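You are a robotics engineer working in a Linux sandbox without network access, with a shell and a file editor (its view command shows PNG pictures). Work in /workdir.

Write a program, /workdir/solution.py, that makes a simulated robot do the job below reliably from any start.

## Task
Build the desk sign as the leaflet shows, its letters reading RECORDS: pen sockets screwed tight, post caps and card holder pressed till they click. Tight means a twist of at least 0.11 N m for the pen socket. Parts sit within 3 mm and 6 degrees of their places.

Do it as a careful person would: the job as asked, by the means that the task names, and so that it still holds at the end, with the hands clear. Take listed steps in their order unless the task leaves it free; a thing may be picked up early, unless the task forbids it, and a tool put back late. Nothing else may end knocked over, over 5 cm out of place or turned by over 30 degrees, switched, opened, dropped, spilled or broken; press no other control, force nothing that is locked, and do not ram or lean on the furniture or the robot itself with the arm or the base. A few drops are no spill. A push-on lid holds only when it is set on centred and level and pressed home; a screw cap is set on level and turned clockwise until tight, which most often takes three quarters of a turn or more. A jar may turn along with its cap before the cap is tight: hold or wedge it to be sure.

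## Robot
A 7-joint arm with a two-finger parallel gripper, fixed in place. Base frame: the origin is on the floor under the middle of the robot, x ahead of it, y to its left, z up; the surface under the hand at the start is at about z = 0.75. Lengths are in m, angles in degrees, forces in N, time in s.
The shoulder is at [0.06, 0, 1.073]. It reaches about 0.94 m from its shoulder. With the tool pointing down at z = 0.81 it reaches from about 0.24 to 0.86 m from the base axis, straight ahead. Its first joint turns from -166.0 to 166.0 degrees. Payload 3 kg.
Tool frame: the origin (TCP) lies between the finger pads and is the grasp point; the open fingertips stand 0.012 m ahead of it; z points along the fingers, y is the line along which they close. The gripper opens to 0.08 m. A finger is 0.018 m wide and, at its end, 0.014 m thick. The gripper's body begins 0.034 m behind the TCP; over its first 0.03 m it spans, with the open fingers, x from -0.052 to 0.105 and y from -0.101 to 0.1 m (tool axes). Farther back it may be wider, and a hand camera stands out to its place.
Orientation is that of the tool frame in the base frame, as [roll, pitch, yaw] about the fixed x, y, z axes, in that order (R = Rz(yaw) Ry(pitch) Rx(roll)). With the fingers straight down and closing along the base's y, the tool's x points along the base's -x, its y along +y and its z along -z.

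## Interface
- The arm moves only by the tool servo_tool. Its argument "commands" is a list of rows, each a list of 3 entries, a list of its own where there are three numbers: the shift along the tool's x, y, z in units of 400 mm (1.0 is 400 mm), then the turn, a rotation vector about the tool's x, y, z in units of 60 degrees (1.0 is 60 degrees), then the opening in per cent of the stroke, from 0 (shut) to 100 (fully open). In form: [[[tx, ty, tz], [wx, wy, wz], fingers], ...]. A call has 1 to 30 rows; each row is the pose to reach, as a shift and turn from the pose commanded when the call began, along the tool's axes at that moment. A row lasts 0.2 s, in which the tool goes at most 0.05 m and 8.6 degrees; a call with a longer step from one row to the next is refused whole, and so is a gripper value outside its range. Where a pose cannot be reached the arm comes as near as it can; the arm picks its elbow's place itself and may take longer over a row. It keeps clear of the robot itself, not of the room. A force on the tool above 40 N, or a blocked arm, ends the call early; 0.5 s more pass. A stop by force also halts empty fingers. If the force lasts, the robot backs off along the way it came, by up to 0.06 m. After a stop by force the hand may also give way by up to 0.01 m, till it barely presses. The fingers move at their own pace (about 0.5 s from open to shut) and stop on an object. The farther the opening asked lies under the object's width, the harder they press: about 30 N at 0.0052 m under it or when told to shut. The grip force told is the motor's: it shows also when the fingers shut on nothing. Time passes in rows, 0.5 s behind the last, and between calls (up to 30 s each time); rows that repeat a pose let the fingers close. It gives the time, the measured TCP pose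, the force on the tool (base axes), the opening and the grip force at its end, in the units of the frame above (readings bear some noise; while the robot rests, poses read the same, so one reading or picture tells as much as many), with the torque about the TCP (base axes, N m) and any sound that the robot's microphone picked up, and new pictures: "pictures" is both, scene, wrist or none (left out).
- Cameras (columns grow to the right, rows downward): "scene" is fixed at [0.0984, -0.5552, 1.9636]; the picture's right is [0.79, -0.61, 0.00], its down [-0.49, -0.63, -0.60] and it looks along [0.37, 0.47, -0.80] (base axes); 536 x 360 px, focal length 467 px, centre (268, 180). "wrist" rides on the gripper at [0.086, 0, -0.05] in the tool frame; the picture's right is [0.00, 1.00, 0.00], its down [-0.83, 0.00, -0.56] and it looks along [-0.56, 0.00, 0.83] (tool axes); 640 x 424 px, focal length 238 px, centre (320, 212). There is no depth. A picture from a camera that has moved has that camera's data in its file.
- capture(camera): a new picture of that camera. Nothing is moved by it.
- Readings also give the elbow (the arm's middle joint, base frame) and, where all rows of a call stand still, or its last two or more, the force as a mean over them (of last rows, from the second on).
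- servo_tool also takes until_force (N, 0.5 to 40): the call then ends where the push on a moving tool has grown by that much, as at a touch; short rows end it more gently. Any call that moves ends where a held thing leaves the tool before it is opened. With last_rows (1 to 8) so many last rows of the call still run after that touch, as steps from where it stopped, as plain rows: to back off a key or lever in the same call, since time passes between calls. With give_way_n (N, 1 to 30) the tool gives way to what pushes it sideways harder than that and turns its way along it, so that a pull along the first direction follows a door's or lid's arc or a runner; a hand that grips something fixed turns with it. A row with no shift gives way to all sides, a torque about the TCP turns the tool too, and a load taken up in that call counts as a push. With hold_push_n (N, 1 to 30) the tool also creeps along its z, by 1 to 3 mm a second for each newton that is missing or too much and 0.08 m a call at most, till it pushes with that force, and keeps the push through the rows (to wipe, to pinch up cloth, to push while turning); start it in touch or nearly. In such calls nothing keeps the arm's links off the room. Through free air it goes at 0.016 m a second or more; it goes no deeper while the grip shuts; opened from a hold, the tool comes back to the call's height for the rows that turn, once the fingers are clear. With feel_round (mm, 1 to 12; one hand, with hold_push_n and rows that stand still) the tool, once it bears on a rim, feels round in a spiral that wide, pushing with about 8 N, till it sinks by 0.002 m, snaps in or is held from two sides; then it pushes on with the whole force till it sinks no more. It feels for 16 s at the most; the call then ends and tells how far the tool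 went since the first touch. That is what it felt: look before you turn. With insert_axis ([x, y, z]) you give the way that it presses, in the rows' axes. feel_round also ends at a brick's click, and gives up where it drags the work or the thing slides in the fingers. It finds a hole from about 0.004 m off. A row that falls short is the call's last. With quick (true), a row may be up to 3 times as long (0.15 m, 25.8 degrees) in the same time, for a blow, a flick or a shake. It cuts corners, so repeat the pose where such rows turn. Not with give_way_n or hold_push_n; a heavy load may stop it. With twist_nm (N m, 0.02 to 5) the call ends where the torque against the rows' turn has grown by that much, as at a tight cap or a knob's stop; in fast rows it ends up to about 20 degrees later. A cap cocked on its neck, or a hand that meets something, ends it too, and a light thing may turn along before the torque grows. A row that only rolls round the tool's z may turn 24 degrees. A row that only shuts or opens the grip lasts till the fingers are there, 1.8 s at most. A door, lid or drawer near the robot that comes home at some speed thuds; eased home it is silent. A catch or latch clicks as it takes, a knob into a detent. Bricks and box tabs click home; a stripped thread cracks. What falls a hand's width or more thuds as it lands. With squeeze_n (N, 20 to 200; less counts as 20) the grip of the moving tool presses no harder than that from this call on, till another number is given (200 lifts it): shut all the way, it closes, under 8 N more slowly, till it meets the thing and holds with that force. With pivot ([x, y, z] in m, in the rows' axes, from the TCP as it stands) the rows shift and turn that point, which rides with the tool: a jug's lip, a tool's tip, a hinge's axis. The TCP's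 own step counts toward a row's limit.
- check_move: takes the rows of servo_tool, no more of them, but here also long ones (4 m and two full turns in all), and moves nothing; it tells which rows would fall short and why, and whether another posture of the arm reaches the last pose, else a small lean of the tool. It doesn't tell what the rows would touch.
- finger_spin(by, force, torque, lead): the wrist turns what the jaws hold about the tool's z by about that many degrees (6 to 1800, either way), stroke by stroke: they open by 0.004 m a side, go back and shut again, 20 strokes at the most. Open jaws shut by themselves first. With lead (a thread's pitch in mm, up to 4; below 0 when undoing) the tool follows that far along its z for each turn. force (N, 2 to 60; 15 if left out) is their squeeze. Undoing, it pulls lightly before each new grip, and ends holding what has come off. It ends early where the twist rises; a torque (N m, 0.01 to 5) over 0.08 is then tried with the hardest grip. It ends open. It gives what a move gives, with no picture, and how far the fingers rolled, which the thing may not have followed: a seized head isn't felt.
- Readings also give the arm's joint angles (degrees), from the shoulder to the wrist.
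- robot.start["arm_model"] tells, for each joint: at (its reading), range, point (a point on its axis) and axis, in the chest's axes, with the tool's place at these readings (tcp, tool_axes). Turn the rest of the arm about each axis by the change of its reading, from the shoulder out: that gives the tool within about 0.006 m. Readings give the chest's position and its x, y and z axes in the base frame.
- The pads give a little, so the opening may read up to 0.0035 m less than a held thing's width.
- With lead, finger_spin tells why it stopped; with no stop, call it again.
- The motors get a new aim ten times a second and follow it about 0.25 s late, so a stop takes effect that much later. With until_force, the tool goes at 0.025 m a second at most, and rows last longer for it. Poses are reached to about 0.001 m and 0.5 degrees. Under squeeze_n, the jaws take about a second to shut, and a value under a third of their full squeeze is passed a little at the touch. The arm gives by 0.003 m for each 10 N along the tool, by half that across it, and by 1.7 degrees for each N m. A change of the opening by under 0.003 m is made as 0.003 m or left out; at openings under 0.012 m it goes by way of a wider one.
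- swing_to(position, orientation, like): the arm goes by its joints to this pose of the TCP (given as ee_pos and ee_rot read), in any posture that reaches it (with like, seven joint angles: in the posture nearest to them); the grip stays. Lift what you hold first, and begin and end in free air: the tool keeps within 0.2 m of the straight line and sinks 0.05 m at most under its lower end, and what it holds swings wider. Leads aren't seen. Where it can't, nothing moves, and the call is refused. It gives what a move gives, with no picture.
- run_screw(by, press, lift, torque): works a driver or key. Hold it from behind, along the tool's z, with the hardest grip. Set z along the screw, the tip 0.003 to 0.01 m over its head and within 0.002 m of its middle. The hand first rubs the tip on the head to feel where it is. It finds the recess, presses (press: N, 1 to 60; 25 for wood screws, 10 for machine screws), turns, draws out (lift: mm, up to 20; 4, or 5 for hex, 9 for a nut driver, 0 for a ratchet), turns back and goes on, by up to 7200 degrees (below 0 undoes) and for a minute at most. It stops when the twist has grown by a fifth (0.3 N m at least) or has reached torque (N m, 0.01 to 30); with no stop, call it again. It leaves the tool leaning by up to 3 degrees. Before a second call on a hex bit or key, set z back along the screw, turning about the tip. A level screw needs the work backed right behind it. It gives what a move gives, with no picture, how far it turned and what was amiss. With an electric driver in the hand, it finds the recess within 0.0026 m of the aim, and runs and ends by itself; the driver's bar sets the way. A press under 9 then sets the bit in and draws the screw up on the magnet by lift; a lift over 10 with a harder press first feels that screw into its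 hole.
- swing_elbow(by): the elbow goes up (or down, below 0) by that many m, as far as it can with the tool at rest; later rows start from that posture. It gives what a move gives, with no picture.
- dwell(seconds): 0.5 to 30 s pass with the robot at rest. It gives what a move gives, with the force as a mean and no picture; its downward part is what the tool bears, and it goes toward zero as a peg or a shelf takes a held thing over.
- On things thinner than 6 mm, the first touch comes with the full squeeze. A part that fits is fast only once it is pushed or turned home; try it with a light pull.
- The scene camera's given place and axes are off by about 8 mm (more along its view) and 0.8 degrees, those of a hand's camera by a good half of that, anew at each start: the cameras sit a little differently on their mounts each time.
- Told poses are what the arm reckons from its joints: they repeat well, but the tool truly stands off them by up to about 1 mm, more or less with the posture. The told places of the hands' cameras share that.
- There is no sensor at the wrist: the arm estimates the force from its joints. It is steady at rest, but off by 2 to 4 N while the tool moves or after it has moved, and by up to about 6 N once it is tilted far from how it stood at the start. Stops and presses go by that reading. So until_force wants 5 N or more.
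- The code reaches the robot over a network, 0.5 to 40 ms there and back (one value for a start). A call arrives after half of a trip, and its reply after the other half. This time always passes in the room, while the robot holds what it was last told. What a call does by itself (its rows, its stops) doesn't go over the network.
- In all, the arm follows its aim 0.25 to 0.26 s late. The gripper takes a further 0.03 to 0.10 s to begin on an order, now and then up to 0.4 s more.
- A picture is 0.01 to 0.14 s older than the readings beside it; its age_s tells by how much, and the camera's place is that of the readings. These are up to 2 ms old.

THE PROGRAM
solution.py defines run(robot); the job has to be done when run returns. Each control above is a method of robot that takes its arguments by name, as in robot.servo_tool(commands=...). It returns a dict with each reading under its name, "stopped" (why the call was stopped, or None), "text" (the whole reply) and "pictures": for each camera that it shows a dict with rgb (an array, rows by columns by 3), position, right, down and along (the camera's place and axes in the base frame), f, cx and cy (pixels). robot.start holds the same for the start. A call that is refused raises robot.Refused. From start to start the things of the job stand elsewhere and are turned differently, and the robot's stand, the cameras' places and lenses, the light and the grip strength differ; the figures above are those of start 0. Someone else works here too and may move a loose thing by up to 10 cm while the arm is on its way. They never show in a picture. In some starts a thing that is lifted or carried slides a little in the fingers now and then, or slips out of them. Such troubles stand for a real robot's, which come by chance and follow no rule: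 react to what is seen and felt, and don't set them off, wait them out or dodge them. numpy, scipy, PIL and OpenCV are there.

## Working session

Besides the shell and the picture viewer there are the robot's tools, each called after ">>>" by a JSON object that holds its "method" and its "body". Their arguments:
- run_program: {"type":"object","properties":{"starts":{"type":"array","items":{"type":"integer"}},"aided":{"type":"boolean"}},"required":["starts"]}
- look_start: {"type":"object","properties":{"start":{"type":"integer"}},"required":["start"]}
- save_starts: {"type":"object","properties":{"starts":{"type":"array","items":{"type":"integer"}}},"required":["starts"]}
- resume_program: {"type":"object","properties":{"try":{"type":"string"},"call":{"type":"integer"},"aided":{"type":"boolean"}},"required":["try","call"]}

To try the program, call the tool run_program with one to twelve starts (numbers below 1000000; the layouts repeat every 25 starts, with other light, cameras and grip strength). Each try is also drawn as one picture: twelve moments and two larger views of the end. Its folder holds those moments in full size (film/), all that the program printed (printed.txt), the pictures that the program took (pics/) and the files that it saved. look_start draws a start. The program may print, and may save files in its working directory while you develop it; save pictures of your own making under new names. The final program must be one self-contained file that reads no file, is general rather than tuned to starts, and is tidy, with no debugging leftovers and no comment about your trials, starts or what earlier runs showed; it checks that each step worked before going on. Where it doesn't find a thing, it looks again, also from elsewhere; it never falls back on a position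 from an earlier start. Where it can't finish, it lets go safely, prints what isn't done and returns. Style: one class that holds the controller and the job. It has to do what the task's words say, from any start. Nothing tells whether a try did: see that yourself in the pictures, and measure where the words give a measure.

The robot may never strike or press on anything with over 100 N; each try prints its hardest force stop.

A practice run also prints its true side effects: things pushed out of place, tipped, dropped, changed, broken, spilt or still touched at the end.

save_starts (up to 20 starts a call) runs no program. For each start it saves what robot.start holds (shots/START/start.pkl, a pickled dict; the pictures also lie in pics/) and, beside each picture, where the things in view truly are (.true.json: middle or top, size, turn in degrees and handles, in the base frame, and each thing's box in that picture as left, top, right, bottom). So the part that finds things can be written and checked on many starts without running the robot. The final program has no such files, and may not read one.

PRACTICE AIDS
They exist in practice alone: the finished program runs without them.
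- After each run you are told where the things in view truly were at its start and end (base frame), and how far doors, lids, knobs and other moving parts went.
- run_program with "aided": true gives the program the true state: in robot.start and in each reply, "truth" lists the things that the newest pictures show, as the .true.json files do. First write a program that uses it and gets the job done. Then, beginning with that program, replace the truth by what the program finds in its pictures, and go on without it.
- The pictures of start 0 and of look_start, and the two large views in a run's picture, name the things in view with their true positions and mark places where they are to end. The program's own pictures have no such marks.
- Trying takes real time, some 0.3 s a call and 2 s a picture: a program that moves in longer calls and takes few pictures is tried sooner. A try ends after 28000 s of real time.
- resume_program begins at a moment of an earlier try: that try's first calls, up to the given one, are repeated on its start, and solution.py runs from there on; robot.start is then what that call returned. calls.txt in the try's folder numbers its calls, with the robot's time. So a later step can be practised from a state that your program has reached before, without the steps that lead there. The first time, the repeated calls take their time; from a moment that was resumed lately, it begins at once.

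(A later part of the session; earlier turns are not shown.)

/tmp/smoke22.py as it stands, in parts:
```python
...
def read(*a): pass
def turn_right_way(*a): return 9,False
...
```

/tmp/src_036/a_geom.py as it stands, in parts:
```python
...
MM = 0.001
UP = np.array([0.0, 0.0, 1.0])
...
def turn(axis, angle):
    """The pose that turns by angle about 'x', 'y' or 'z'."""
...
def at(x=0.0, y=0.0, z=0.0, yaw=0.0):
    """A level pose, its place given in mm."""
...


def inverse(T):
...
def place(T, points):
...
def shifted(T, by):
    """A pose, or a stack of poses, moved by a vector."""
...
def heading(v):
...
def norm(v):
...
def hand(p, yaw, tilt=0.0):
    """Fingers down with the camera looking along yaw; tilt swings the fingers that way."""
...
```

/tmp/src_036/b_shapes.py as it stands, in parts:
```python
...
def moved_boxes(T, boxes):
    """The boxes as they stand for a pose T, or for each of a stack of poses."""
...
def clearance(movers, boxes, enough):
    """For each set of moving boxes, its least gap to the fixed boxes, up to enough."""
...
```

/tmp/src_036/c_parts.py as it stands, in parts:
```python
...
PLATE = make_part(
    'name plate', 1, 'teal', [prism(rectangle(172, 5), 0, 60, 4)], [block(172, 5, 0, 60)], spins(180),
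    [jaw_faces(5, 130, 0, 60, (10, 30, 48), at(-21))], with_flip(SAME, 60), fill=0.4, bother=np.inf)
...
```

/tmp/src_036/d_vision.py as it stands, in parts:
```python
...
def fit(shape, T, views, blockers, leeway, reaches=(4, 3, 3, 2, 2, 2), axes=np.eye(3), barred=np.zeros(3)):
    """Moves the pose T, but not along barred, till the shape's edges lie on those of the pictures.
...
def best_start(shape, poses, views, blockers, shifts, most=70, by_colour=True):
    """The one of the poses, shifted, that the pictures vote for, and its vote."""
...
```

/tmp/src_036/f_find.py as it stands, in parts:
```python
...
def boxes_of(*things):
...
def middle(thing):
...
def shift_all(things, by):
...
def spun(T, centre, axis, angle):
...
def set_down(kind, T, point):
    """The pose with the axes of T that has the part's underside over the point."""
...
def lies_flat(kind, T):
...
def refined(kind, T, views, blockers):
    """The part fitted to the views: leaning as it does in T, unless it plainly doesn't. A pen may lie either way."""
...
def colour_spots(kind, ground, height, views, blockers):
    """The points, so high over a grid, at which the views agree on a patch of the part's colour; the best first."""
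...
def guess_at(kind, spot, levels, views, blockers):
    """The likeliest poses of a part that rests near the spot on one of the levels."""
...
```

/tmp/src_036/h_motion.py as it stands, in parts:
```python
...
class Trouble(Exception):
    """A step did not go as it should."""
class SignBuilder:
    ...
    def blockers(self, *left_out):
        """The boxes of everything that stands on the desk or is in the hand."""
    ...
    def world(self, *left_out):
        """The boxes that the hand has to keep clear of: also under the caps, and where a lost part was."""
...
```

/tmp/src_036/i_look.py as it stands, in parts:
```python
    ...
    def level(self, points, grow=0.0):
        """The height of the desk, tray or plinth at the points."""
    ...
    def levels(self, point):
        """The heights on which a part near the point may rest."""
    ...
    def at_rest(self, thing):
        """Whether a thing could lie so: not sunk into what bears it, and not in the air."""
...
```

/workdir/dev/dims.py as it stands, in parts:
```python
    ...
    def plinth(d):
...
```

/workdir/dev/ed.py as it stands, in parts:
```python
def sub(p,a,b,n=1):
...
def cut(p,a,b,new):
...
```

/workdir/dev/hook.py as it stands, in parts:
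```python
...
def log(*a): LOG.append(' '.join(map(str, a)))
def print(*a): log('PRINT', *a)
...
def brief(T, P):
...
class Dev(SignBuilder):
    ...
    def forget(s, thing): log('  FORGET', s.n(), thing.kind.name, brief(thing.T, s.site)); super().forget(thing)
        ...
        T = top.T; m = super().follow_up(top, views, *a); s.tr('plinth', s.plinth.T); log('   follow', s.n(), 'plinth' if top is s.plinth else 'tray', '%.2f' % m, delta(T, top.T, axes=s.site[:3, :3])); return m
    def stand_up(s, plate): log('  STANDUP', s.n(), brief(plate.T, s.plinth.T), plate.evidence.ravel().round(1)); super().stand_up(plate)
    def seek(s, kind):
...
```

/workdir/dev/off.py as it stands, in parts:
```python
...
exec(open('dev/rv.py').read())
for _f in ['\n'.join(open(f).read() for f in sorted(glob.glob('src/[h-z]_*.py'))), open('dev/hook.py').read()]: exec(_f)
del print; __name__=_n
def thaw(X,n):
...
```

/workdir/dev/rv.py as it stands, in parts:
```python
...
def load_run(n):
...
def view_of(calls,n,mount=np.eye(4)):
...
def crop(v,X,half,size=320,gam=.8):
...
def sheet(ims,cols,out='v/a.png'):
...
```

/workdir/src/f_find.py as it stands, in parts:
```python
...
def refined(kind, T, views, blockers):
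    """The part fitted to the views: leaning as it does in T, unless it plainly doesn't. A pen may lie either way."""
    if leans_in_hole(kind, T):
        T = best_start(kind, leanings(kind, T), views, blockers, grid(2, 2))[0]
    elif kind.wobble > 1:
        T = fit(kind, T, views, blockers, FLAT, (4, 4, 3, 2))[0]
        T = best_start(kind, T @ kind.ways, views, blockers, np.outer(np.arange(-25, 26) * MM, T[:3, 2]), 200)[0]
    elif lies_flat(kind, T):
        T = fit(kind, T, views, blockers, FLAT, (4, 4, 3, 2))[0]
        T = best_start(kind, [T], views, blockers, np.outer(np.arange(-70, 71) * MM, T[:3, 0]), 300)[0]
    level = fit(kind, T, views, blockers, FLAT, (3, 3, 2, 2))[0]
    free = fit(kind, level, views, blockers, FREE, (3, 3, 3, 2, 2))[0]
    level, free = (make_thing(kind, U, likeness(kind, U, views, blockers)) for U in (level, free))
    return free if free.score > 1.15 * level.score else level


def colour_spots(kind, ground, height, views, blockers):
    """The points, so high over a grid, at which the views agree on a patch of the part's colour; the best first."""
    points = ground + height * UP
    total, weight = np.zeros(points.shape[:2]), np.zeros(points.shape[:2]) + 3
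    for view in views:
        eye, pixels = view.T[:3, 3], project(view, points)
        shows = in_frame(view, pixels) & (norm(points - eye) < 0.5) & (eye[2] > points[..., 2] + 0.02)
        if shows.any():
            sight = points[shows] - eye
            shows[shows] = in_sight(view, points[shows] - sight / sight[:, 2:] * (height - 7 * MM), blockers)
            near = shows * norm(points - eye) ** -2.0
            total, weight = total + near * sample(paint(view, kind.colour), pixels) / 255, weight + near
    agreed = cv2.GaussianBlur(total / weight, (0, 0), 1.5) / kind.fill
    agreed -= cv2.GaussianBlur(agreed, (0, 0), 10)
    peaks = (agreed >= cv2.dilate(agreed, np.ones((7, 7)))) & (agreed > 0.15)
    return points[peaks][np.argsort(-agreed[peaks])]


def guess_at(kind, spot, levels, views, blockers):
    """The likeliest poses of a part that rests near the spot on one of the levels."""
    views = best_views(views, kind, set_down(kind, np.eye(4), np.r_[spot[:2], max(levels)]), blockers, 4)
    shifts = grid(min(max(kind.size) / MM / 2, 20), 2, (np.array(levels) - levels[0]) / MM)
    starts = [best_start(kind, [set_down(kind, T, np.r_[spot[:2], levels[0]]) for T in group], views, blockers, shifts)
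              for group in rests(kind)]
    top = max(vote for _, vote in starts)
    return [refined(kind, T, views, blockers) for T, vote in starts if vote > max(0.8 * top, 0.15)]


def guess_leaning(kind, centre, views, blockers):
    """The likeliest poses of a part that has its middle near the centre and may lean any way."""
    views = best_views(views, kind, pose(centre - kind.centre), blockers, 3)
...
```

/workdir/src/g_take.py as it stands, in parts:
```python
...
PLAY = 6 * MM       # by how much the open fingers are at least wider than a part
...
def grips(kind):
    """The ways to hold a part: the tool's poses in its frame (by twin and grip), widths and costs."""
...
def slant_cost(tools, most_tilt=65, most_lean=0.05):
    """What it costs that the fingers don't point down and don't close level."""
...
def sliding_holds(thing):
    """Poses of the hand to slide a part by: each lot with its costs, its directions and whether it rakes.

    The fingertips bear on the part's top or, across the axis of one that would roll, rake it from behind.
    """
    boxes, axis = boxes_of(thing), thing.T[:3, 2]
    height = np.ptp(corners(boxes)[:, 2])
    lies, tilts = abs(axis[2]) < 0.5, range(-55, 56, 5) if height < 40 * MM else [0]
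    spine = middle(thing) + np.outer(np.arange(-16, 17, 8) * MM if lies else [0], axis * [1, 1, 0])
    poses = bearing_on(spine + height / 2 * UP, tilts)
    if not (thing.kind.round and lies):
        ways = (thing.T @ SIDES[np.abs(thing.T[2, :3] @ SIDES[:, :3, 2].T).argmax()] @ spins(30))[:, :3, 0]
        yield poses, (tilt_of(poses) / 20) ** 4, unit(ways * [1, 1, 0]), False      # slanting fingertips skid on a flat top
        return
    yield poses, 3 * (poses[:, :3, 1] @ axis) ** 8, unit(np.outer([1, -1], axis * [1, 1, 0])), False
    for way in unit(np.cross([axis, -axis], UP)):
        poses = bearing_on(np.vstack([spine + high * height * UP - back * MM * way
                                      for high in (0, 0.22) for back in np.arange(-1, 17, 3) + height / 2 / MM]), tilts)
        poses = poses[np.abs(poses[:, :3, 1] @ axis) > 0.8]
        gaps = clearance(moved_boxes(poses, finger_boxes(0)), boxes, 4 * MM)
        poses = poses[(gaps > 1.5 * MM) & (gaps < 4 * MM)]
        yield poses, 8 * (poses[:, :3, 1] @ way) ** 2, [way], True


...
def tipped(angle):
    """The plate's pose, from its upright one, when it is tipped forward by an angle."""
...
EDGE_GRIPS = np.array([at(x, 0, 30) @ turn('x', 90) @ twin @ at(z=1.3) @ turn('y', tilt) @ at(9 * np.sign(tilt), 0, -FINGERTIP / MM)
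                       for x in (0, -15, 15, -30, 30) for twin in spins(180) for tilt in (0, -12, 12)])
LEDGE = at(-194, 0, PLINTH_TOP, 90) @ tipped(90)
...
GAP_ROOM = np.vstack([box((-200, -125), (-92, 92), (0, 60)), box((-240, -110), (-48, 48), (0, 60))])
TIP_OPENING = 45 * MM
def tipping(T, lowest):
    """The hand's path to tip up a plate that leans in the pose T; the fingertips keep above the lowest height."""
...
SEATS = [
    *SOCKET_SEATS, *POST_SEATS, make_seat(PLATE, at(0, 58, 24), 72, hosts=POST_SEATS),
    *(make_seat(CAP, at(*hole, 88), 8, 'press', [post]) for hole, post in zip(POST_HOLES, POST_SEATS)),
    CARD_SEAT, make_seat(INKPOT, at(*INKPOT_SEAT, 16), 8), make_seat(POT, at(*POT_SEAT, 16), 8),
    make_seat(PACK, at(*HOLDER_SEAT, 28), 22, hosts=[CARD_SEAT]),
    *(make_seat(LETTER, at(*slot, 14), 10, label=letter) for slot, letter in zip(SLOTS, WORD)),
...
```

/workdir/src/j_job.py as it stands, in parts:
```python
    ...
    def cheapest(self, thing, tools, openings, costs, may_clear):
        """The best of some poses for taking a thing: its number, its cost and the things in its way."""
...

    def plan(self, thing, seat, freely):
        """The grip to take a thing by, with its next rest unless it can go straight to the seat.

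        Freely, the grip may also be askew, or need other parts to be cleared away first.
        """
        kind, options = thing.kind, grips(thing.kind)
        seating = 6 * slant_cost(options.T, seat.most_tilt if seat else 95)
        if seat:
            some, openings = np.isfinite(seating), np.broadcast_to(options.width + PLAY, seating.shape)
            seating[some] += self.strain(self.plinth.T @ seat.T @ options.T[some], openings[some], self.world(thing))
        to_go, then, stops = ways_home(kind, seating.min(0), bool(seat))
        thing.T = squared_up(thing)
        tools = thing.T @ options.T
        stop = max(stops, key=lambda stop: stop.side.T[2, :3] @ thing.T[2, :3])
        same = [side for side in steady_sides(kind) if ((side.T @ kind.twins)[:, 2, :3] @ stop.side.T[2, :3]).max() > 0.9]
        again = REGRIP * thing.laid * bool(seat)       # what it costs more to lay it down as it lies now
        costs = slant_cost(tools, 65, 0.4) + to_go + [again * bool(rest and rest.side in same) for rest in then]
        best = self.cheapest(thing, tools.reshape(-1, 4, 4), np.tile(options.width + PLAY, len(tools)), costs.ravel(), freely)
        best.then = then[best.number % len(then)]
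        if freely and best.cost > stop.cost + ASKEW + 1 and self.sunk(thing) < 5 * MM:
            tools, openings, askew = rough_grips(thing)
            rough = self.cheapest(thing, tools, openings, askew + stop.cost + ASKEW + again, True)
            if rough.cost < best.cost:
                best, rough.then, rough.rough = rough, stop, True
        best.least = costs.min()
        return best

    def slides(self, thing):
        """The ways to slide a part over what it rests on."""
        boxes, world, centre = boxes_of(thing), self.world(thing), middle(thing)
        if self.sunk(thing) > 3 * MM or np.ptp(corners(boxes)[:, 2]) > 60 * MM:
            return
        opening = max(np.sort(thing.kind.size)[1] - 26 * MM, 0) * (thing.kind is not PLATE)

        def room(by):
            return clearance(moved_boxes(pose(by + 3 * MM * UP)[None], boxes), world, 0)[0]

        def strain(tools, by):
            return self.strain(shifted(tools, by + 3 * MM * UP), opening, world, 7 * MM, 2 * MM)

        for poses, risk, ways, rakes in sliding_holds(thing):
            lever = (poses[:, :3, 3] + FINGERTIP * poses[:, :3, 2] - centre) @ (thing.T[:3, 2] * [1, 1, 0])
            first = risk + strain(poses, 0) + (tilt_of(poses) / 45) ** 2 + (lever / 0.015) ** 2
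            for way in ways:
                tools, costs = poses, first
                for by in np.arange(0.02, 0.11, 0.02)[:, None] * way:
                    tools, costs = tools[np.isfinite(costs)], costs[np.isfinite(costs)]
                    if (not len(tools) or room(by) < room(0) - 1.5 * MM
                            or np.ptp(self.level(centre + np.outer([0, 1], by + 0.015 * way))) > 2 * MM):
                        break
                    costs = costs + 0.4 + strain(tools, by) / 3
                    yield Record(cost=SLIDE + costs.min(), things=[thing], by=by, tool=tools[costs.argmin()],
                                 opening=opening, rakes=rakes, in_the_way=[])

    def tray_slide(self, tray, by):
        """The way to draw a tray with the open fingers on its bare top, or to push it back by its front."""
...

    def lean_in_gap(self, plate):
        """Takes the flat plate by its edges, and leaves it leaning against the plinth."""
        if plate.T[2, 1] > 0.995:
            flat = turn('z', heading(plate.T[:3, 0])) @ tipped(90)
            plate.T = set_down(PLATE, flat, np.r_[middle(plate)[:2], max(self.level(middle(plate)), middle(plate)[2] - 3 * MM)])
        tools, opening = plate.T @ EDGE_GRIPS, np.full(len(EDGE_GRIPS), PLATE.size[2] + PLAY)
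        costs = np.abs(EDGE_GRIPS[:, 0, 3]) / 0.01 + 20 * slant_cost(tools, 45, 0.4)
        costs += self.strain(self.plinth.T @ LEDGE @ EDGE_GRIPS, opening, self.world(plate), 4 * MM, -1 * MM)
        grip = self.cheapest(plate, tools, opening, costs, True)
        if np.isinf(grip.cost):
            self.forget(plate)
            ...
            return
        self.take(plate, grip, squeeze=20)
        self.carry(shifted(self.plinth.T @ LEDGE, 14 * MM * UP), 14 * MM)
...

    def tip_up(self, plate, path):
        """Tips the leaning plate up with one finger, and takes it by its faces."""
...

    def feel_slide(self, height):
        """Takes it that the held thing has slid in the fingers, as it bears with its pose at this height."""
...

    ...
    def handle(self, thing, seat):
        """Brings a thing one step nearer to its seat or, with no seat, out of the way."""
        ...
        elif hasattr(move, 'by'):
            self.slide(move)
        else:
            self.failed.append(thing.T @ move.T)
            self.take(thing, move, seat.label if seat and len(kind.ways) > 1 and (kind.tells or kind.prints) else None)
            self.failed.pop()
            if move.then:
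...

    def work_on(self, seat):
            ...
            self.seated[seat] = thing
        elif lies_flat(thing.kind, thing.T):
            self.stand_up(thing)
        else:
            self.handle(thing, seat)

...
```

View /workdir/v/a.png

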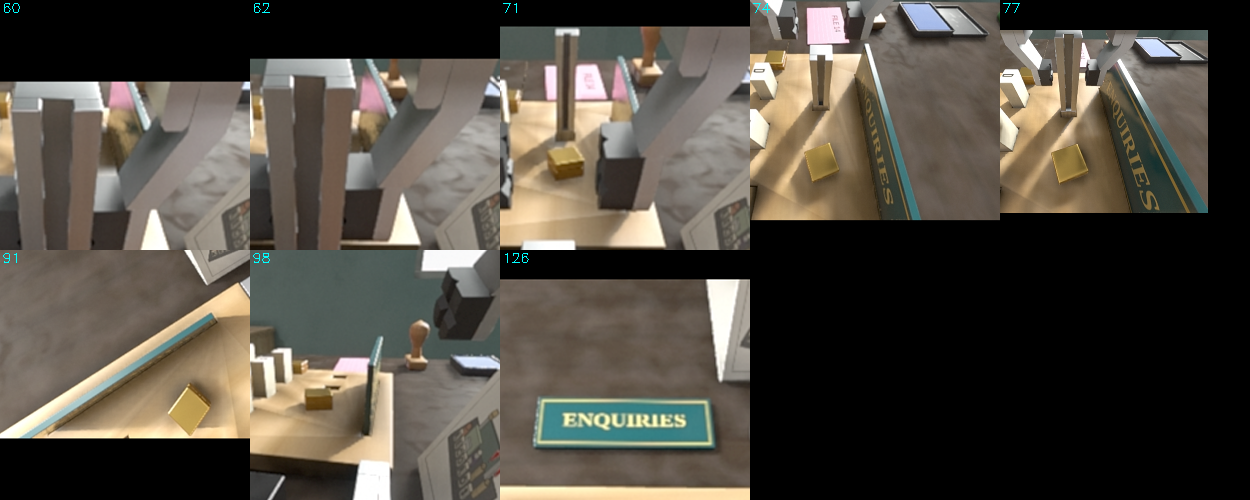

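```bash
cd /workdir && sed -n 60,86p src/c_parts.py; grep -n "def best_start" -A28 src/d_vision.py; cat > /tmp/d4.py <<'E'
exec(open('dev/off.py').read())
import warnings,time; warnings.simplefilter('ignore')
np.set_printoptions(precision=1,suppress=True,linewidth=220)
TRUE={'038_start20':(.685,.284,.794),'038_start7':(.553,-.116,.804),'038_start0':(.781,.384,.763),'038_start5':(.798,.039,.752),'038_start11':(.702,.104,.752),'038_start18':(.75,.06,.752)}
def seeks(r):
    start,calls,X=load_run(r); L=open(f'runs/{r}/log.txt').read().splitlines(); out=[]; n0=0
    for l in L:
        if l.startswith('STEP'): n0=int(l.split()[1][1:])
        if 'SEEK' in l and 'name plate' in l: out.append((n0,int(l.split()[1][1:])))
    return calls,X,out
if __name__=='__main__':
  for r in sys.argv[1:]:
    calls,X,S=seeks(r); a,b=S[0]; B=thaw(X,a); c=np.array(TRUE[r])
    ns=[n for n in range(a+1,b+1) if 'wrist' in calls[n-1][2]['pictures']][:3]
    views=[view_of(calls,n,X['mount']) for n in ns]
    for v in views: v.gains=B.gains
    print(r,ns,'true',place(inverse(B.site),c)/MM)
    x,y=np.meshgrid(np.arange(-600,560,4),np.arange(-400,360,4)); points=place(B.site,np.dstack([x,y,0*x])*MM); points[...,2]=B.level(points); bl=B.blockers()
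    spots=list(itertools.chain(*zip(*(colour_spots(PLATE,points,h*MM,views,bl) for h in PLATE.probes))))
    for s in spots[:6]:
        print('  spot',place(inverse(B.site),s)/MM,[(brief(g.T@at(z=30),B.site),round(g.score,2),B.at_rest(g)) for g in guess_at(PLATE,s,B.levels(s),views,bl)])
    sheet([crop(v,c,130,400)[0] for v in views],3,f'/tmp/{r}.png')
E
OMP_NUM_THREADS=1 python /tmp/d4.py 038_start20 038_start7 038_start0 2>&1 | cut -c1-260; python -c "
from PIL import Image; import numpy as np
Image.fromarray(np.vstack([np.array(Image.open(f'/tmp/038_start{s}.png')) for s in (20,7,0)])).resize((960,960)).save('/workdir/v/a.png')"
```

```text
    """Two faces to grip, width apart along the frame's y; the heights are where on them."""
    return Record(width=width * MM, breadth=breadth, low=low, high=high, heights=heights, frame=frame, cost=cost)


def make_part(name, count, colour, edges, boxes, twins, faces, ways=SAME, hides_itself=False, **more):
    """Twins are the turns that leave a part the same; ways are those that only keep its outline."""
    more = {'fill': 0.75, 'probes': (7,), 'squeeze': 200, 'bother': 6, 'wobble': 0.01, 'labels': ' ',
            'prints': [], 'tells': [], **more}
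    return make_shape(edges, boxes, hides_itself, len(twins) > 4, name=name, count=count, colour=colour,
                      twins=twins, ways=ways, faces=faces, cache={}, **more)


ACROSS = turn('z', 90)
HOLDER_SECTION = [(-15, 0), (15, 0), (15, 34), (7, 34), (7, 12), (-7, 12), (-7, 34), (-15, 34)]

SOCKET = make_part(
    'pen socket', 2, 'brass', [prism(circle(22), 0, 48)], [drum(22, 0, 48)], spins(15),
    [jaw_faces(22, 8, 0, 48, (8, 16, 24, 32, 40)),
     jaw_faces(48, 16, -8, 8, (0,), at(z=24) @ turn('x', 90), 1.5)], with_flip(SAME, 48))
POST = make_part(
    'post', 2, 'steel', [prism(rectangle(18, 18), 0, 88, 3)], [block(18, 18, 0, 88)], SAME,
    [jaw_faces(18, 18, 0, 88, (10, 27, 44, 61, 78), frame, cost) for frame, cost in ((np.eye(4), 0), (ACROSS, 0.3))],
    with_flip(spins(90), 88), fill=0.2, probes=(10, 84))
PLATE = make_part(
    'name plate', 1, 'teal', [prism(rectangle(172, 5), 0, 60, 4)], [block(172, 5, 0, 60)], spins(180),
    [jaw_faces(5, 130, 0, 60, (10, 30, 48), at(-21))], with_flip(SAME, 60), fill=0.4, bother=np.inf)
CAP = make_part(
211:def best_start(shape, poses, views, blockers, shifts, most=70, by_colour=True):
212-    """The one of the poses, shifted, that the pictures vote for, and its vote."""
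213-    tallies = np.array([votes(shape, T, views, blockers, shifts, most, by_colour) for T in poses])
214-    k, j = np.unravel_index(tallies.argmax(), tallies.shape)
215-    return shifted(poses[k], shifts[j]), tallies[k, j]
038_start20 [104, 107, 110] true [-278.   101.5   44. ]
  spot [-196.   80.    7.] [('(-201.6 95.9 44.0 | 0.0 0.0 178.5)', np.float64(0.14), np.True_)]
  spot [-180.  120.    7.] [('(-239.6 125.6 1.5 | 95.3 0.5 179.1)', np.float64(0.03), np.False_), ('(-195.0 124.7 88.3 | -63.5 89.0 22.4)', np.float64(0.13), np.True_)]
  spot [-308.   96.   21.] [('(-287.6 105.7 44.0 | 0.0 -0.0 169.0)', np.float64(0.18), np.True_), ('(-359.1 109.3 16.5 | 90.0 0.0 178.9)', np.float64(0.07), np.True_)]
  spot [-228.  120.   21.] [('(-250.3 100.4 44.0 | 0.0 0.0 178.8)', np.float64(0.19), np.True_)]
  spot [-352.  100.   21.] [('(-370.2 109.4 12.8 | 90.7 0.5 179.0)', np.float64(0.1), np.False_)]
  spot [-388.  144.    7.] [('(-374.3 125.5 30.0 | 0.0 -0.0 169.0)', np.float64(0.04), np.True_), ('(-367.0 134.2 85.1 | 45.6 89.7 -144.9)', np.float64(0.0), np.True_)]
038_start7 [270, 272, 275] true [126.  -32.4  54. ]
  spot [-424.   72.    7.] [('(-358.7 94.0 2.5 | 90.0 0.0 -177.4)', np.float64(0.68), np.True_)]
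  spot [-284.   80.    7.] [('(-358.8 94.1 2.5 | 90.0 0.0 -177.4)', np.float64(0.67), np.True_)]
  spot [-288.  108.    7.] [('(-358.8 94.1 2.5 | 90.0 0.0 -177.4)', np.float64(0.67), np.True_)]
038_start0 [104, 106, 109] true [-322.1  149.    13. ]
  spot [-248.  160.    7.] [('(-321.4 148.2 2.5 | 90.0 0.0 179.9)', np.float64(0.69), np.True_)]
  spot [-396.  156.    7.] [('(-324.6 145.5 2.5 | 90.0 0.0 179.9)', np.float64(0.58), np.True_)]
  spot [-328.  136.   21.] [('(-324.5 146.2 2.5 | 90.0 0.0 179.2)', np.float64(0.54), np.True_)]
  spot [-324.  164.    7.] [('(-324.5 146.2 2.5 | 90.0 0.0 179.2)', np.float64(0.53), np.True_)]
  spot [-300.  168.    7.] [('(-324.5 146.4 2.5 | 90.0 0.0 179.0)', np.float64(0.52), np.True_)]
```

View /workdir/v/a.png

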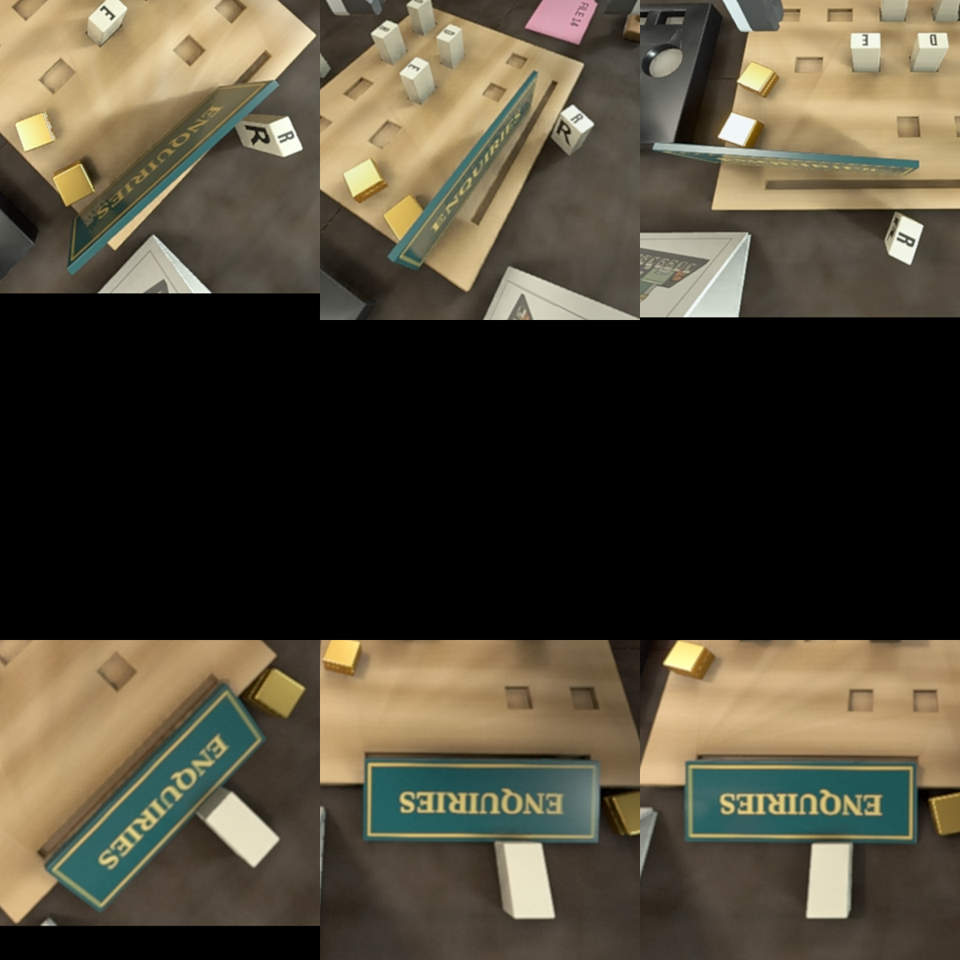

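```bash
cd /workdir && sed -n 185,210p src/d_vision.py; grep -n "def grid" -A6 src/*.py; python - <<'E'
exec(open('dev/ed.py').read())
cut('f',"    elif lies_flat(kind, T):\n        T = fit","    level = fit(","")
sub('f','''def colour_spots(''','''def plate_poses(T, views, blockers):
    """Where the long plate may be, from a rough pose: with that lean and, if it lies, also propped up."""
    def turns(axis, most):
        return [spun(T, place(T, PLATE.centre), axis, angle) for angle in np.linspace(-most, most, 11)]

    def shifts(along, across, up=(0,)):
        return np.array(list(itertools.product(along, across, up))) * MM @ turn('z', heading(T[:3, 0]))[:3, :3].T
    T = best_start(PLATE, turns(UP, 7.5), views, blockers, shifts(range(-80, 81, 2), range(-12, 13, 2)), 150)[0]
    if not lies_flat(PLATE, T):
        return [T]
    return [T, best_start(PLATE, turns(T[:3, 0], 35), views, blockers, shifts(*[range(-8, 9, 2)] * 2, range(0, 25, 2)), 150)[0]]


def colour_spots(''')
sub('f','''    top = max(vote for _, vote in starts)
    return [refined(kind, T, views, blockers) for T, vote in starts if vote > max(0.8 * top, 0.15)]
''','''    top = max(vote for _, vote in starts)
    starts = [T for T, vote in starts if vote > max(0.8 * top, 0.15)]
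    if kind is PLATE:
        starts = [U for T in starts for U in plate_poses(T, views, blockers)]
    return [refined(kind, T, views, blockers) for T in starts]
''')
sub('c',"fill=0.4, bother=np.inf)","fill=0.4, probes=(7, 58), bother=np.inf)")
E
sed -i 's/a,b=S\[0\]/a,b=S[int(r=="038_start7")]/; s/if .wrist. in calls\[n-1\]\[2\]\[.pictures.\]\]\[:3\]/if "wrist" in calls[n-1][2]["pictures"]][:3]/; s/round(g.score,2),B.at_rest(g)/round(float(g.score),2),int(B.at_rest(g))/; s/spots\[:6\]/spots[:4]/' /tmp/d4.py; time OMP_NUM_THREADS=1 python /tmp/d4.py 038_start20 038_start7 038_start0 038_start5 038_start11 038_start18 2>&1 | cut -c1-260
```

```text
        view.maps['edges'] = cv2.GaussianBlur(field, (0, 0), 0.8)
    return view.maps['edges']


def votes(shape, T, views, blockers, shifts, most=70, by_colour=True):
    """For each shift of T, how well the shape's edges and its colour meet those of the pictures."""
    total, count = np.zeros(len(shifts)), 0.2 * most
    for view in views:
        edges = edges_in_view(shape, T, view, blockers, most)
        if len(edges.X):
            c = np.float32(place(inverse(view.T), edges.X)) + np.float32(shifts @ view.T[:3, :3])[:, None]
            pixels, (u, v) = c[..., :2] / c[..., 2:] * view.f + view.centre, edges.normal.T
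            total += sample(edge_field(view), pixels).reshape(len(shifts), -1) @ np.c_[u * u - v * v, 2 * u * v].ravel()
            count += len(edges.X)
            if by_colour and hasattr(shape, 'colour'):
                like, step = paint(view, shape.colour), 2.5 * edges.normal
                total += (sample(like, pixels + step) / 255 - sample(like, pixels - step) / 255) @ edges.inward
    return total / count


def grid(half, step, heights=(0,)):
    """Shifts up to half (mm) either way, at some heights."""
    line = np.arange(-int(half / step), int(half / step) + 1) * step
    return np.array(list(itertools.product(line, line, heights))) * MM


src/d_vision.py:205:def grid(half, step, heights=(0,)):
src/d_vision.py-206-    """Shifts up to half (mm) either way, at some heights."""
src/d_vision.py-207-    line = np.arange(-int(half / step), int(half / step) + 1) * step
src/d_vision.py-208-    return np.array(list(itertools.product(line, line, heights))) * MM
src/d_vision.py-209-
src/d_vision.py-210-
src/d_vision.py-211-def best_start(shape, poses, views, blockers, shifts, most=70, by_colour=True):
038_start20 [104, 107, 110] true [-278.   101.5   44. ]
  spot [-196.   80.    7.] [('(-276.4 102.2 44.0 | 0.0 -0.0 174.8)', 0.43, 1)]
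  spot [-208.   92.   72.] [('(-276.4 102.2 44.0 | 0.0 -0.0 174.8)', 0.42, 1)]
  spot [-180.  120.    7.] [('(-200.3 111.2 3.8 | 93.8 -4.5 -175.9)', 0.05, 0), ('(-213.7 109.9 0.2 | 67.6 -1.6 -178.5)', 0.1, 0), ('(-193.7 124.1 86.0 | -110.8 90.0 -28.3)', 0.14, 1)]
  spot [-568.   92.   58.] [('(-587.2 117.8 30.0 | -0.0 0.0 -177.9)', 0.0, 1), ('(-586.2 90.7 2.5 | 90.0 0.0 -178.1)', 0.0, 1), ('(-584.3 90.9 6.6 | 85.8 -2.5 -178.0)', 0.0, 1), ('(-537.4 92.2 86.0 | -42.6 90.0 51.5)', 0.1, 1)]
038_start7 [314, 316, 319] true [126.  -32.4  54. ]
  spot [ 60. -64.  31.] [('(125.8 -32.5 54.0 | -0.0 0.0 -154.7)', 0.77, 1)]
  spot [ 64. -60.  82.] [('(125.8 -32.5 54.0 | -0.0 0.0 -154.7)', 0.77, 1)]
  spot [136. -32.  31.] [('(125.8 -32.6 54.0 | -0.0 0.0 -154.7)', 0.77, 1)]
  spot [172.  -8.  58.] [('(125.8 -32.6 54.0 | -0.0 0.0 -154.7)', 0.77, 1), ('(107.6 -19.9 2.5 | 90.0 0.0 -158.3)', 0.04, 0), ('(116.9 -15.1 6.7 | 106.8 -3.1 -155.0)', 0.16, 0)]
038_start0 [104, 106, 109] true [-322.1  149.    13. ]
  spot [-248.  160.    7.] [('(-321.4 148.3 2.5 | 90.0 0.0 180.0)', 0.7, 1), ('(-322.2 148.5 10.5 | 104.0 0.0 179.9)', 0.74, 1)]
  spot [-248.  164.   58.] [('(-321.4 148.3 2.5 | 90.0 0.0 180.0)', 0.7, 1), ('(-322.2 148.5 10.5 | 104.0 0.0 179.9)', 0.74, 1)]
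  spot [-396.  156.    7.] [('(-323.9 146.5 3.0 | 94.5 -1.6 -178.7)', 0.57, 1), ('(-319.9 149.2 6.5 | 107.1 -1.4 -179.0)', 0.61, 1)]
  spot [-600.  108.   58.] [('(-582.1 85.6 2.5 | 90.0 0.0 -176.9)', 0.0, 1), ('(-580.7 86.1 4.5 | 90.0 0.0 -176.9)', 0.0, 1)]
038_start5 [115, 118, 121] true [-78.1 113.4   2. ]
  spot [ -8. 120.   7.] [('(-78.6 112.4 2.5 | 90.0 0.0 177.6)', 0.77, 1), ('(-78.6 112.4 2.5 | 90.0 0.0 177.6)', 0.77, 1)]
  spot [ -4. 120.  58.] [('(-78.6 112.4 2.5 | 90.0 0.0 177.5)', 0.77, 1), ('(-78.6 112.4 2.5 | 90.0 0.0 177.5)', 0.77, 1)]
  spot [-148.  100.    7.] [('(-78.5 113.7 2.5 | 90.0 0.0 178.7)', 0.89, 1), ('(-78.5 113.7 2.5 | 90.0 0.0 178.7)', 0.89, 1)]
  spot [-120.   96.   58.] [('(-78.5 113.7 2.5 | 90.0 0.0 178.7)', 0.89, 1), ('(-78.5 113.7 2.5 | 90.0 0.0 178.7)', 0.89, 1)]
038_start11 [108, 111, 114] true [-94.6 116.7   2. ]
  spot [-168.  100.    7.] [('(-135.7 117.5 3.5 | 100.0 -0.2 179.9)', 0.66, 1), ('(-125.2 117.5 3.7 | 100.2 -0.6 179.9)', 0.69, 1)]
  spot [-48. 104.  58.] [('(-93.9 117.2 3.2 | 100.8 -0.6 179.9)', 0.8, 1), ('(-94.7 117.4 2.5 | 97.0 -0.0 179.9)', 0.75, 1)]
  spot [-164.  132.    7.] [('(-135.7 117.5 3.6 | 100.0 -0.2 179.9)', 0.66, 1), ('(-125.2 117.5 3.7 | 100.2 -0.6 179.9)', 0.69, 1)]
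  spot [-148.  132.   58.] [('(-94.1 117.4 2.9 | 100.1 -0.3 179.9)', 0.84, 1), ('(-94.1 117.4 2.9 | 100.1 -0.2 179.9)', 0.83, 1)]
038_start18 [109, 112, 115] true [-99.5 115.    2. ]
  spot [-28. 112.   7.] [('(-98.1 114.7 2.5 | 90.0 -0.0 -178.9)', 0.91, 1), ('(-99.0 114.7 2.5 | 90.0 -0.0 -178.9)', 0.89, 1)]
  spot [-36. 108.  58.] [('(-99.3 114.8 2.5 | 90.0 -0.0 -178.9)', 0.87, 1), ('(-99.4 114.8 2.5 | 90.0 -0.0 -178.9)', 0.87, 1)]
  spot [-172.  104.    7.] [('(-105.1 114.7 2.5 | 90.0 -0.0 -178.9)', 0.69, 1), ('(-99.4 114.8 2.5 | 90.0 -0.0 -178.9)', 0.91, 1)]
  spot [-176.  124.   58.] [('(-99.4 114.6 2.5 | 90.0 -0.0 -178.6)', 0.87, 1), ('(-99.3 114.8 2.4 | 89.3 -0.1 -178.9)', 0.91, 1)]
real	0m17.204s
user	0m16.703s
sys	0m0.721s
```

```bash
cd /workdir && python - <<'E'
exec(open('dev/ed.py').read())
sub('c',"fill=0.4, probes=(7, 58)","fill=0.3, probes=(7, 58)")
sub('j','''    def plan(self, thing, seat, freely):''','''    def plan_pinch(self, plate, freely):
        """The grip to take the flat plate by its edges, such that it can be let go at the plinth's ledge."""
        tools, opening = plate.T @ EDGE_GRIPS, np.full(len(EDGE_GRIPS), PLATE.size[2] + PLAY)
        costs = np.abs(EDGE_GRIPS[:, 0, 3]) / 0.01 + 20 * slant_cost(tools, 45, 0.4)
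        costs += self.strain(self.plinth.T @ LEDGE @ EDGE_GRIPS, opening, self.world(plate), 4 * MM, -1 * MM)
        best = self.cheapest(plate, tools, opening, costs, freely)
        best.least = costs.min()
        return best

    def plan(self, thing, seat, freely):''')
sub('j','''        kind, options = thing.kind, grips(thing.kind)
        seating =''','''        if lies_flat(thing.kind, thing.T):
            return self.plan_pinch(thing, freely)
        kind, options = thing.kind, grips(thing.kind)
        seating =''')
sub('j',"np.arange(0.02, 0.11, 0.02)[:, None] * way","np.arange(0.02, max(0.11, thing.kind.size[0]), 0.02)[:, None] * way")
cut('j','    def lean_in_gap(',"        self.take(plate, grip, squeeze=20)",'''    def lean_in_gap(self, plate, grip):
        """Takes the flat plate by its edges, and leaves it leaning against the plinth."""
        if turn_right_way(plate)[0] < 0.3:
            self.forget(plate)
            raise Trouble(f'the {PLATE.name} cannot be read')
''')
cut('j','    def stand_up(','    def feel_slide(','''    def stand_up(self, plate, seat):
        """Brings a plate that has fallen over one step nearer to being upright in the hand."""
        is_read = turn_right_way(plate)[0] > 0.3
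        plate.T = max(plate.T @ PLATE.twins, key=lambda T: T[2, 1])
        path = tipping(plate.T, self.level(place(plate.T, PLATE.size * UP)) + 1.5 * MM)
        if is_read and plate.T[2, 2] > 0.42 and np.isfinite(self.strain(path, TIP_OPENING, self.world(plate))).all():
            self.tip_up(plate, path)
            return
        if plate.T[2, 1] > 0.9:
            flat = turn('z', heading(plate.T[:3, 0])) @ tipped(90)
            plate.T = set_down(PLATE, flat, np.r_[middle(plate)[:2], self.level(middle(plate))])
        room = moved_boxes(self.plinth.T[None], GAP_ROOM)
        in_the_way = [other for other in self.things if other not in (plate, *self.seated.values())
                      and clearance(room, boxes_of(other), MM)[0] < 0]
        self.handle(*((in_the_way[0], None) if in_the_way else (plate, seat)))

''')
sub('j',"            self.stand_up(thing)\n","            self.stand_up(thing, seat)\n")
sub('j','''            self.slide(move)
        else:
            self.failed''','''            self.slide(move)
        elif lies_flat(kind, thing.T):
            self.lean_in_gap(thing, move)
        else:
            self.failed''')
sub('src/g_take.py',"""    spine = middle(thing) + np.outer(np.arange(-16, 17, 8) * MM if lies else [0], axis * [1, 1, 0])
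""","""    along = 4 * thing.T[:3, 0] if thing.kind is PLATE else axis
    spine = middle(thing) + np.outer(np.arange(-16, 17, 8) * MM if lies else [0], along * [1, 1, 0])
""")
sub('dev/hook.py',"def stand_up(s, plate): log('  STANDUP', s.n(), brief(plate.T, s.plinth.T), plate.evidence.ravel().round(1)); super().stand_up(plate)","def stand_up(s, plate, seat): log('  STANDUP', s.n(), brief(plate.T, s.plinth.T), plate.evidence.ravel().round(1)); super().stand_up(plate, seat)")
E
cat > /tmp/d2.py <<'E'
exec(open('dev/off.py').read())
import warnings,time; warnings.simplefilter('ignore')
class Stop(Exception): pass
def take(s,t,g,*a,**k):
    print('   take',t.kind.name,'cost %.1f'%g.cost,brief(t.T@g.T,s.site))
    if t.kind is PLATE: raise Stop
    s.things.remove(t); t.kind.count-=1; undo.append(t.kind); raise Trouble('aside')
def slide(s,m):
    print('   slide','tray' if m.things[0] in s.trays else m.things[0].kind.name,np.round(m.by@s.site[:3,:3]/MM),brief(m.tool,s.site),'cost %.1f'%m.cost)
    if m.things[0] in s.trays: s.drawn[m.things[0]]=middle(m.things[0])
    shift_all(m.things,m.by)
Dev.take,Dev.slide=take,slide
for r in sys.argv[1:]:
    start,calls,X=load_run(r); undo=[]
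    L=open(glob.glob(f'runs/{r}')[0]+'/log.txt').read().splitlines()
    for i,l in enumerate(L):
        if 'no room to take the name' in l or 'cannot be read' in l: break
    else: continue
    n=int([m for m in L[:i] if 'STANDUP' in m][-1].split()[1][1:])
    ks=sorted(X['states']); B=thaw(X,[k for k in ks if k>=n][0])
    p=[t for t in B.lost+B.things if t.kind is PLATE][-1]
    if p not in B.things: B.things.append(p)
    p.evidence=np.array([[1.],[0]]); t0=time.time()
    print(r,n,brief(p.T,B.site),'r %.2f'%norm(middle(p)[:2]))
    for _ in range(7):
        try: B.slack=0; B.stand_up(p,SEATS[4])
        except Stop: break
        except Trouble as e:
            if str(e)!='aside': print('  ',e); break
    for k in undo: k.count+=1
    print('   cpu %.0f'%(time.time()-t0),flush=True)
E
OMP_NUM_THREADS=1 timeout 570 python /tmp/d2.py 038_start0 038_start5 038_start11 038_start18 037_start10 037_start16 037_start23 037_start6 037_start4
```

```text
038_start0 119 (-324.3 115.6 2.5 | 90.0 0.0 179.8) r 0.87
   take post cap cost 5.3 (-215.8 33.0 33.0 | 180.0 -0.0 -14.5)
   take letter cost 3.2 (-208.2 -217.6 22.0 | 180.0 -15.0 -9.7)
   slide tray [  -0. -120.   -0.] (-324.3 18.1 26.0 | 180.0 -0.0 -30.5) cost 14.9
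   take name plate cost 8.6 (-315.5 145.6 14.8 | 180.0 12.0 -0.2)
   cpu 23
038_start5 121 (-79.1 83.7 2.5 | 90.0 0.0 178.7) r 0.80
   there is no room to take the name plate
   cpu 28
038_start11 114 (-94.1 147.0 -2.4 | 79.9 0.2 -0.1) r 0.71
   there is no room to take the name plate
   cpu 31
038_start18 115 (-98.7 84.8 2.5 | 90.0 -0.0 -178.9) r 0.75
   take letter cost 3.6 (-231.6 -269.8 22.0 | 180.0 -15.0 -63.3)
   slide tray [   0. -170.    0.] (-324.3 15.4 26.0 | 180.0 -0.0 -105.2) cost 22.2
   take post cap cost 5.3 (-208.6 -48.6 33.0 | 180.0 0.0 -118.2)
   slide name plate [-160.   -3.    0.] (-163.3 113.5 17.0 | 180.0 0.0 -75.2) cost 15.3
   take name plate cost 7.1 (-259.3 111.6 13.2 | 180.0 0.0 1.1)
   cpu 9
037_start10 134 (-7.1 -269.6 2.5 | 90.0 0.0 148.0) r 0.42
   slide name plate [ 3. 80. -0.] (-42.8 -215.2 18.9 | 180.0 -15.0 -60.3) cost 13.1
   take name plate cost 6.0 (11.5 -164.2 13.2 | -180.0 0.0 148.0)
   cpu 25
037_start16 144 (73.5 -270.5 2.5 | 90.0 0.0 147.2) r 0.36
   slide name plate [ 3. 60. -0.] (37.7 -215.9 18.9 | -180.0 -15.0 -70.5) cost 16.0
   take name plate cost 9.0 (97.9 -188.7 14.8 | -180.0 -12.0 -32.8)
   cpu 36
037_start23 128 (-40.6 -270.1 2.5 | 90.0 0.0 173.6) r 0.35
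   slide name plate [-113.   83.   -0.] (22.4 -251.3 18.9 | -180.0 -15.0 -134.8) cost 17.7
   take name plate cost 9.0 (-143.8 -157.9 14.8 | -180.0 -12.0 -6.4)
   cpu 28
037_start6 124 (114.1 -234.3 2.0 | 90.7 -0.7 153.8) r 0.38
   slide name plate [-54.  26.  -0.] (72.7 -184.0 18.9 | -180.0 -15.0 -59.8) cost 15.8
   take name plate cost 9.0 (79.2 -183.7 14.8 | -180.0 -12.0 -26.2)
   cpu 35
037_start4 172 (-206.8 0.2 16.5 | 90.0 0.0 88.9) r 0.61
   there is no room to take the name plate
   cpu 9
```

```bash
cd /workdir && cat > /tmp/d5.py <<'E'
exec(open('dev/off.py').read())
import warnings,time; warnings.simplefilter('ignore')
np.set_printoptions(precision=1,suppress=True,linewidth=220)
for r,n in (('038_start5',121),('038_start11',114)):
    start,calls,X=load_run(r); B=thaw(X,n)
    p=[t for t in B.lost+B.things if t.kind is PLATE][-1]
    if p not in B.things: B.things.append(p)
    p.T = max(p.T @ PLATE.twins, key=lambda T: T[2, 1])
    p.T=set_down(PLATE,turn('z', heading(p.T[:3, 0])) @ tipped(90),np.r_[middle(p)[:2],B.level(middle(p))])
    print(r,place(inverse(B.site),middle(p))/MM,[brief(f.T,B.site) for f in B.fixtures])
    print([(t.kind.name,(place(inverse(B.site),middle(t))[:2]/MM).round()) for t in B.things if place(inverse(B.site),middle(t))[0]<0])
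    for by in (.12,.17):
        m=B.tray_slide(B.trays[0],-by*B.site[:3,1]); print(' tray',by,m.cost,[o.kind.name for o in m.in_the_way])
    shift_all(m.things,m.by)
    for s in B.slides(p):
        b=s.by@B.site[:3,:3]/MM
        if b[0]<-50:
            T=p.T; p.T=shifted(T,s.by); print('   ',b,'%.1f'%s.cost,brief(s.tool,B.site),B.plan(p,SEATS[4],False).cost); p.T=T
E
OMP_NUM_THREADS=1 python /tmp/d5.py
```

```text
Traceback (most recent call last):
  File "/tmp/d5.py", line 5, in <module>
    start,calls,X=load_run(r); B=thaw(X,n)
                                 ~~~~^^^^^
  File "<string>", line 7, in thaw
KeyError: 121
```

```bash
cd /workdir && sed -i 's/B=thaw(X,n)/B=thaw(X,min(k for k in X["states"] if k>=n))/' /tmp/d5.py && OMP_NUM_THREADS=1 python /tmp/d5.py
```

```text
038_start5 [-78.5 113.7   2.5] ['(-324.4 15.6 -0.0 | 0.0 0.0 0.0)', '(325.0 13.5 -0.0 | -0.0 0.0 -0.1)', '(-12.8 156.1 -0.0 | 0.0 0.0 -0.2)', '(0.5 0.1 0.0 | -0.0 0.0 0.1)']
[('letter', array([-234.,  -69.])), ('letter', array([-264.,   -4.])), ('letter', array([-384.,   -4.])), ('letter', array([-354.,  -70.])), ('post', array([-89.,  58.])), ('letter', array([-414.,  -70.])), ('letter', array([-226., -176.])), ('letter', array([-321.,  152.])), ('post cap', array([-431.,   -3.])), ('post cap', array([-284.,   32.])), ('name plate', array([-78., 114.]))]
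 tray 0.12 12.248394499313836 ['letter']
 tray 0.17 12.76422747596187 ['letter']
    [-60.    1.3  -0. ] 6.7 (-142.4 115.1 17.0 | -180.0 -0.0 -90.3) inf
    [-80.    1.8  -0. ] 7.3 (-142.4 123.0 17.7 | -180.0 5.0 -90.3) inf
    [-100.     2.2   -0. ] 7.8 (-142.4 123.0 17.7 | -180.0 5.0 -90.3) inf
    [-120.     2.6   -0. ] 8.4 (-142.4 123.0 17.7 | -180.0 5.0 -90.3) inf
    [-140.     3.1   -0. ] 8.9 (-142.4 123.0 17.7 | -180.0 5.0 -90.3) inf
038_start11 [-94.1 117.4   2.5] ['(-324.8 15.7 -0.0 | 0.0 0.0 0.1)', '(324.7 15.0 -0.0 | -0.0 -0.0 0.0)', '(-2.4 155.4 0.0 | -0.0 0.0 0.0)', '(-0.3 0.2 0.0 | -0.0 -0.0 0.1)']
[('letter', array([-265.,   -5.])), ('letter', array([-355.,  -70.])), ('letter', array([-385.,   -5.])), ('post', array([-90.,  58.])), ('letter', array([-227., -190.])), ('letter', array([-288., -146.])), ('letter', array([-362.,  161.])), ('letter', array([-263.,  153.])), ('post cap', array([-340.,  -34.])), ('post cap', array([-287.,   38.])), ('name plate', array([-94., 117.]))]
 tray 0.12 18.53204033309306 ['letter', 'letter']
 tray 0.17 18.969051657742337 ['letter', 'letter']
    [-60.    0.1   0. ] 6.4 (-158.1 117.5 17.0 | 180.0 0.0 -74.9) inf
```

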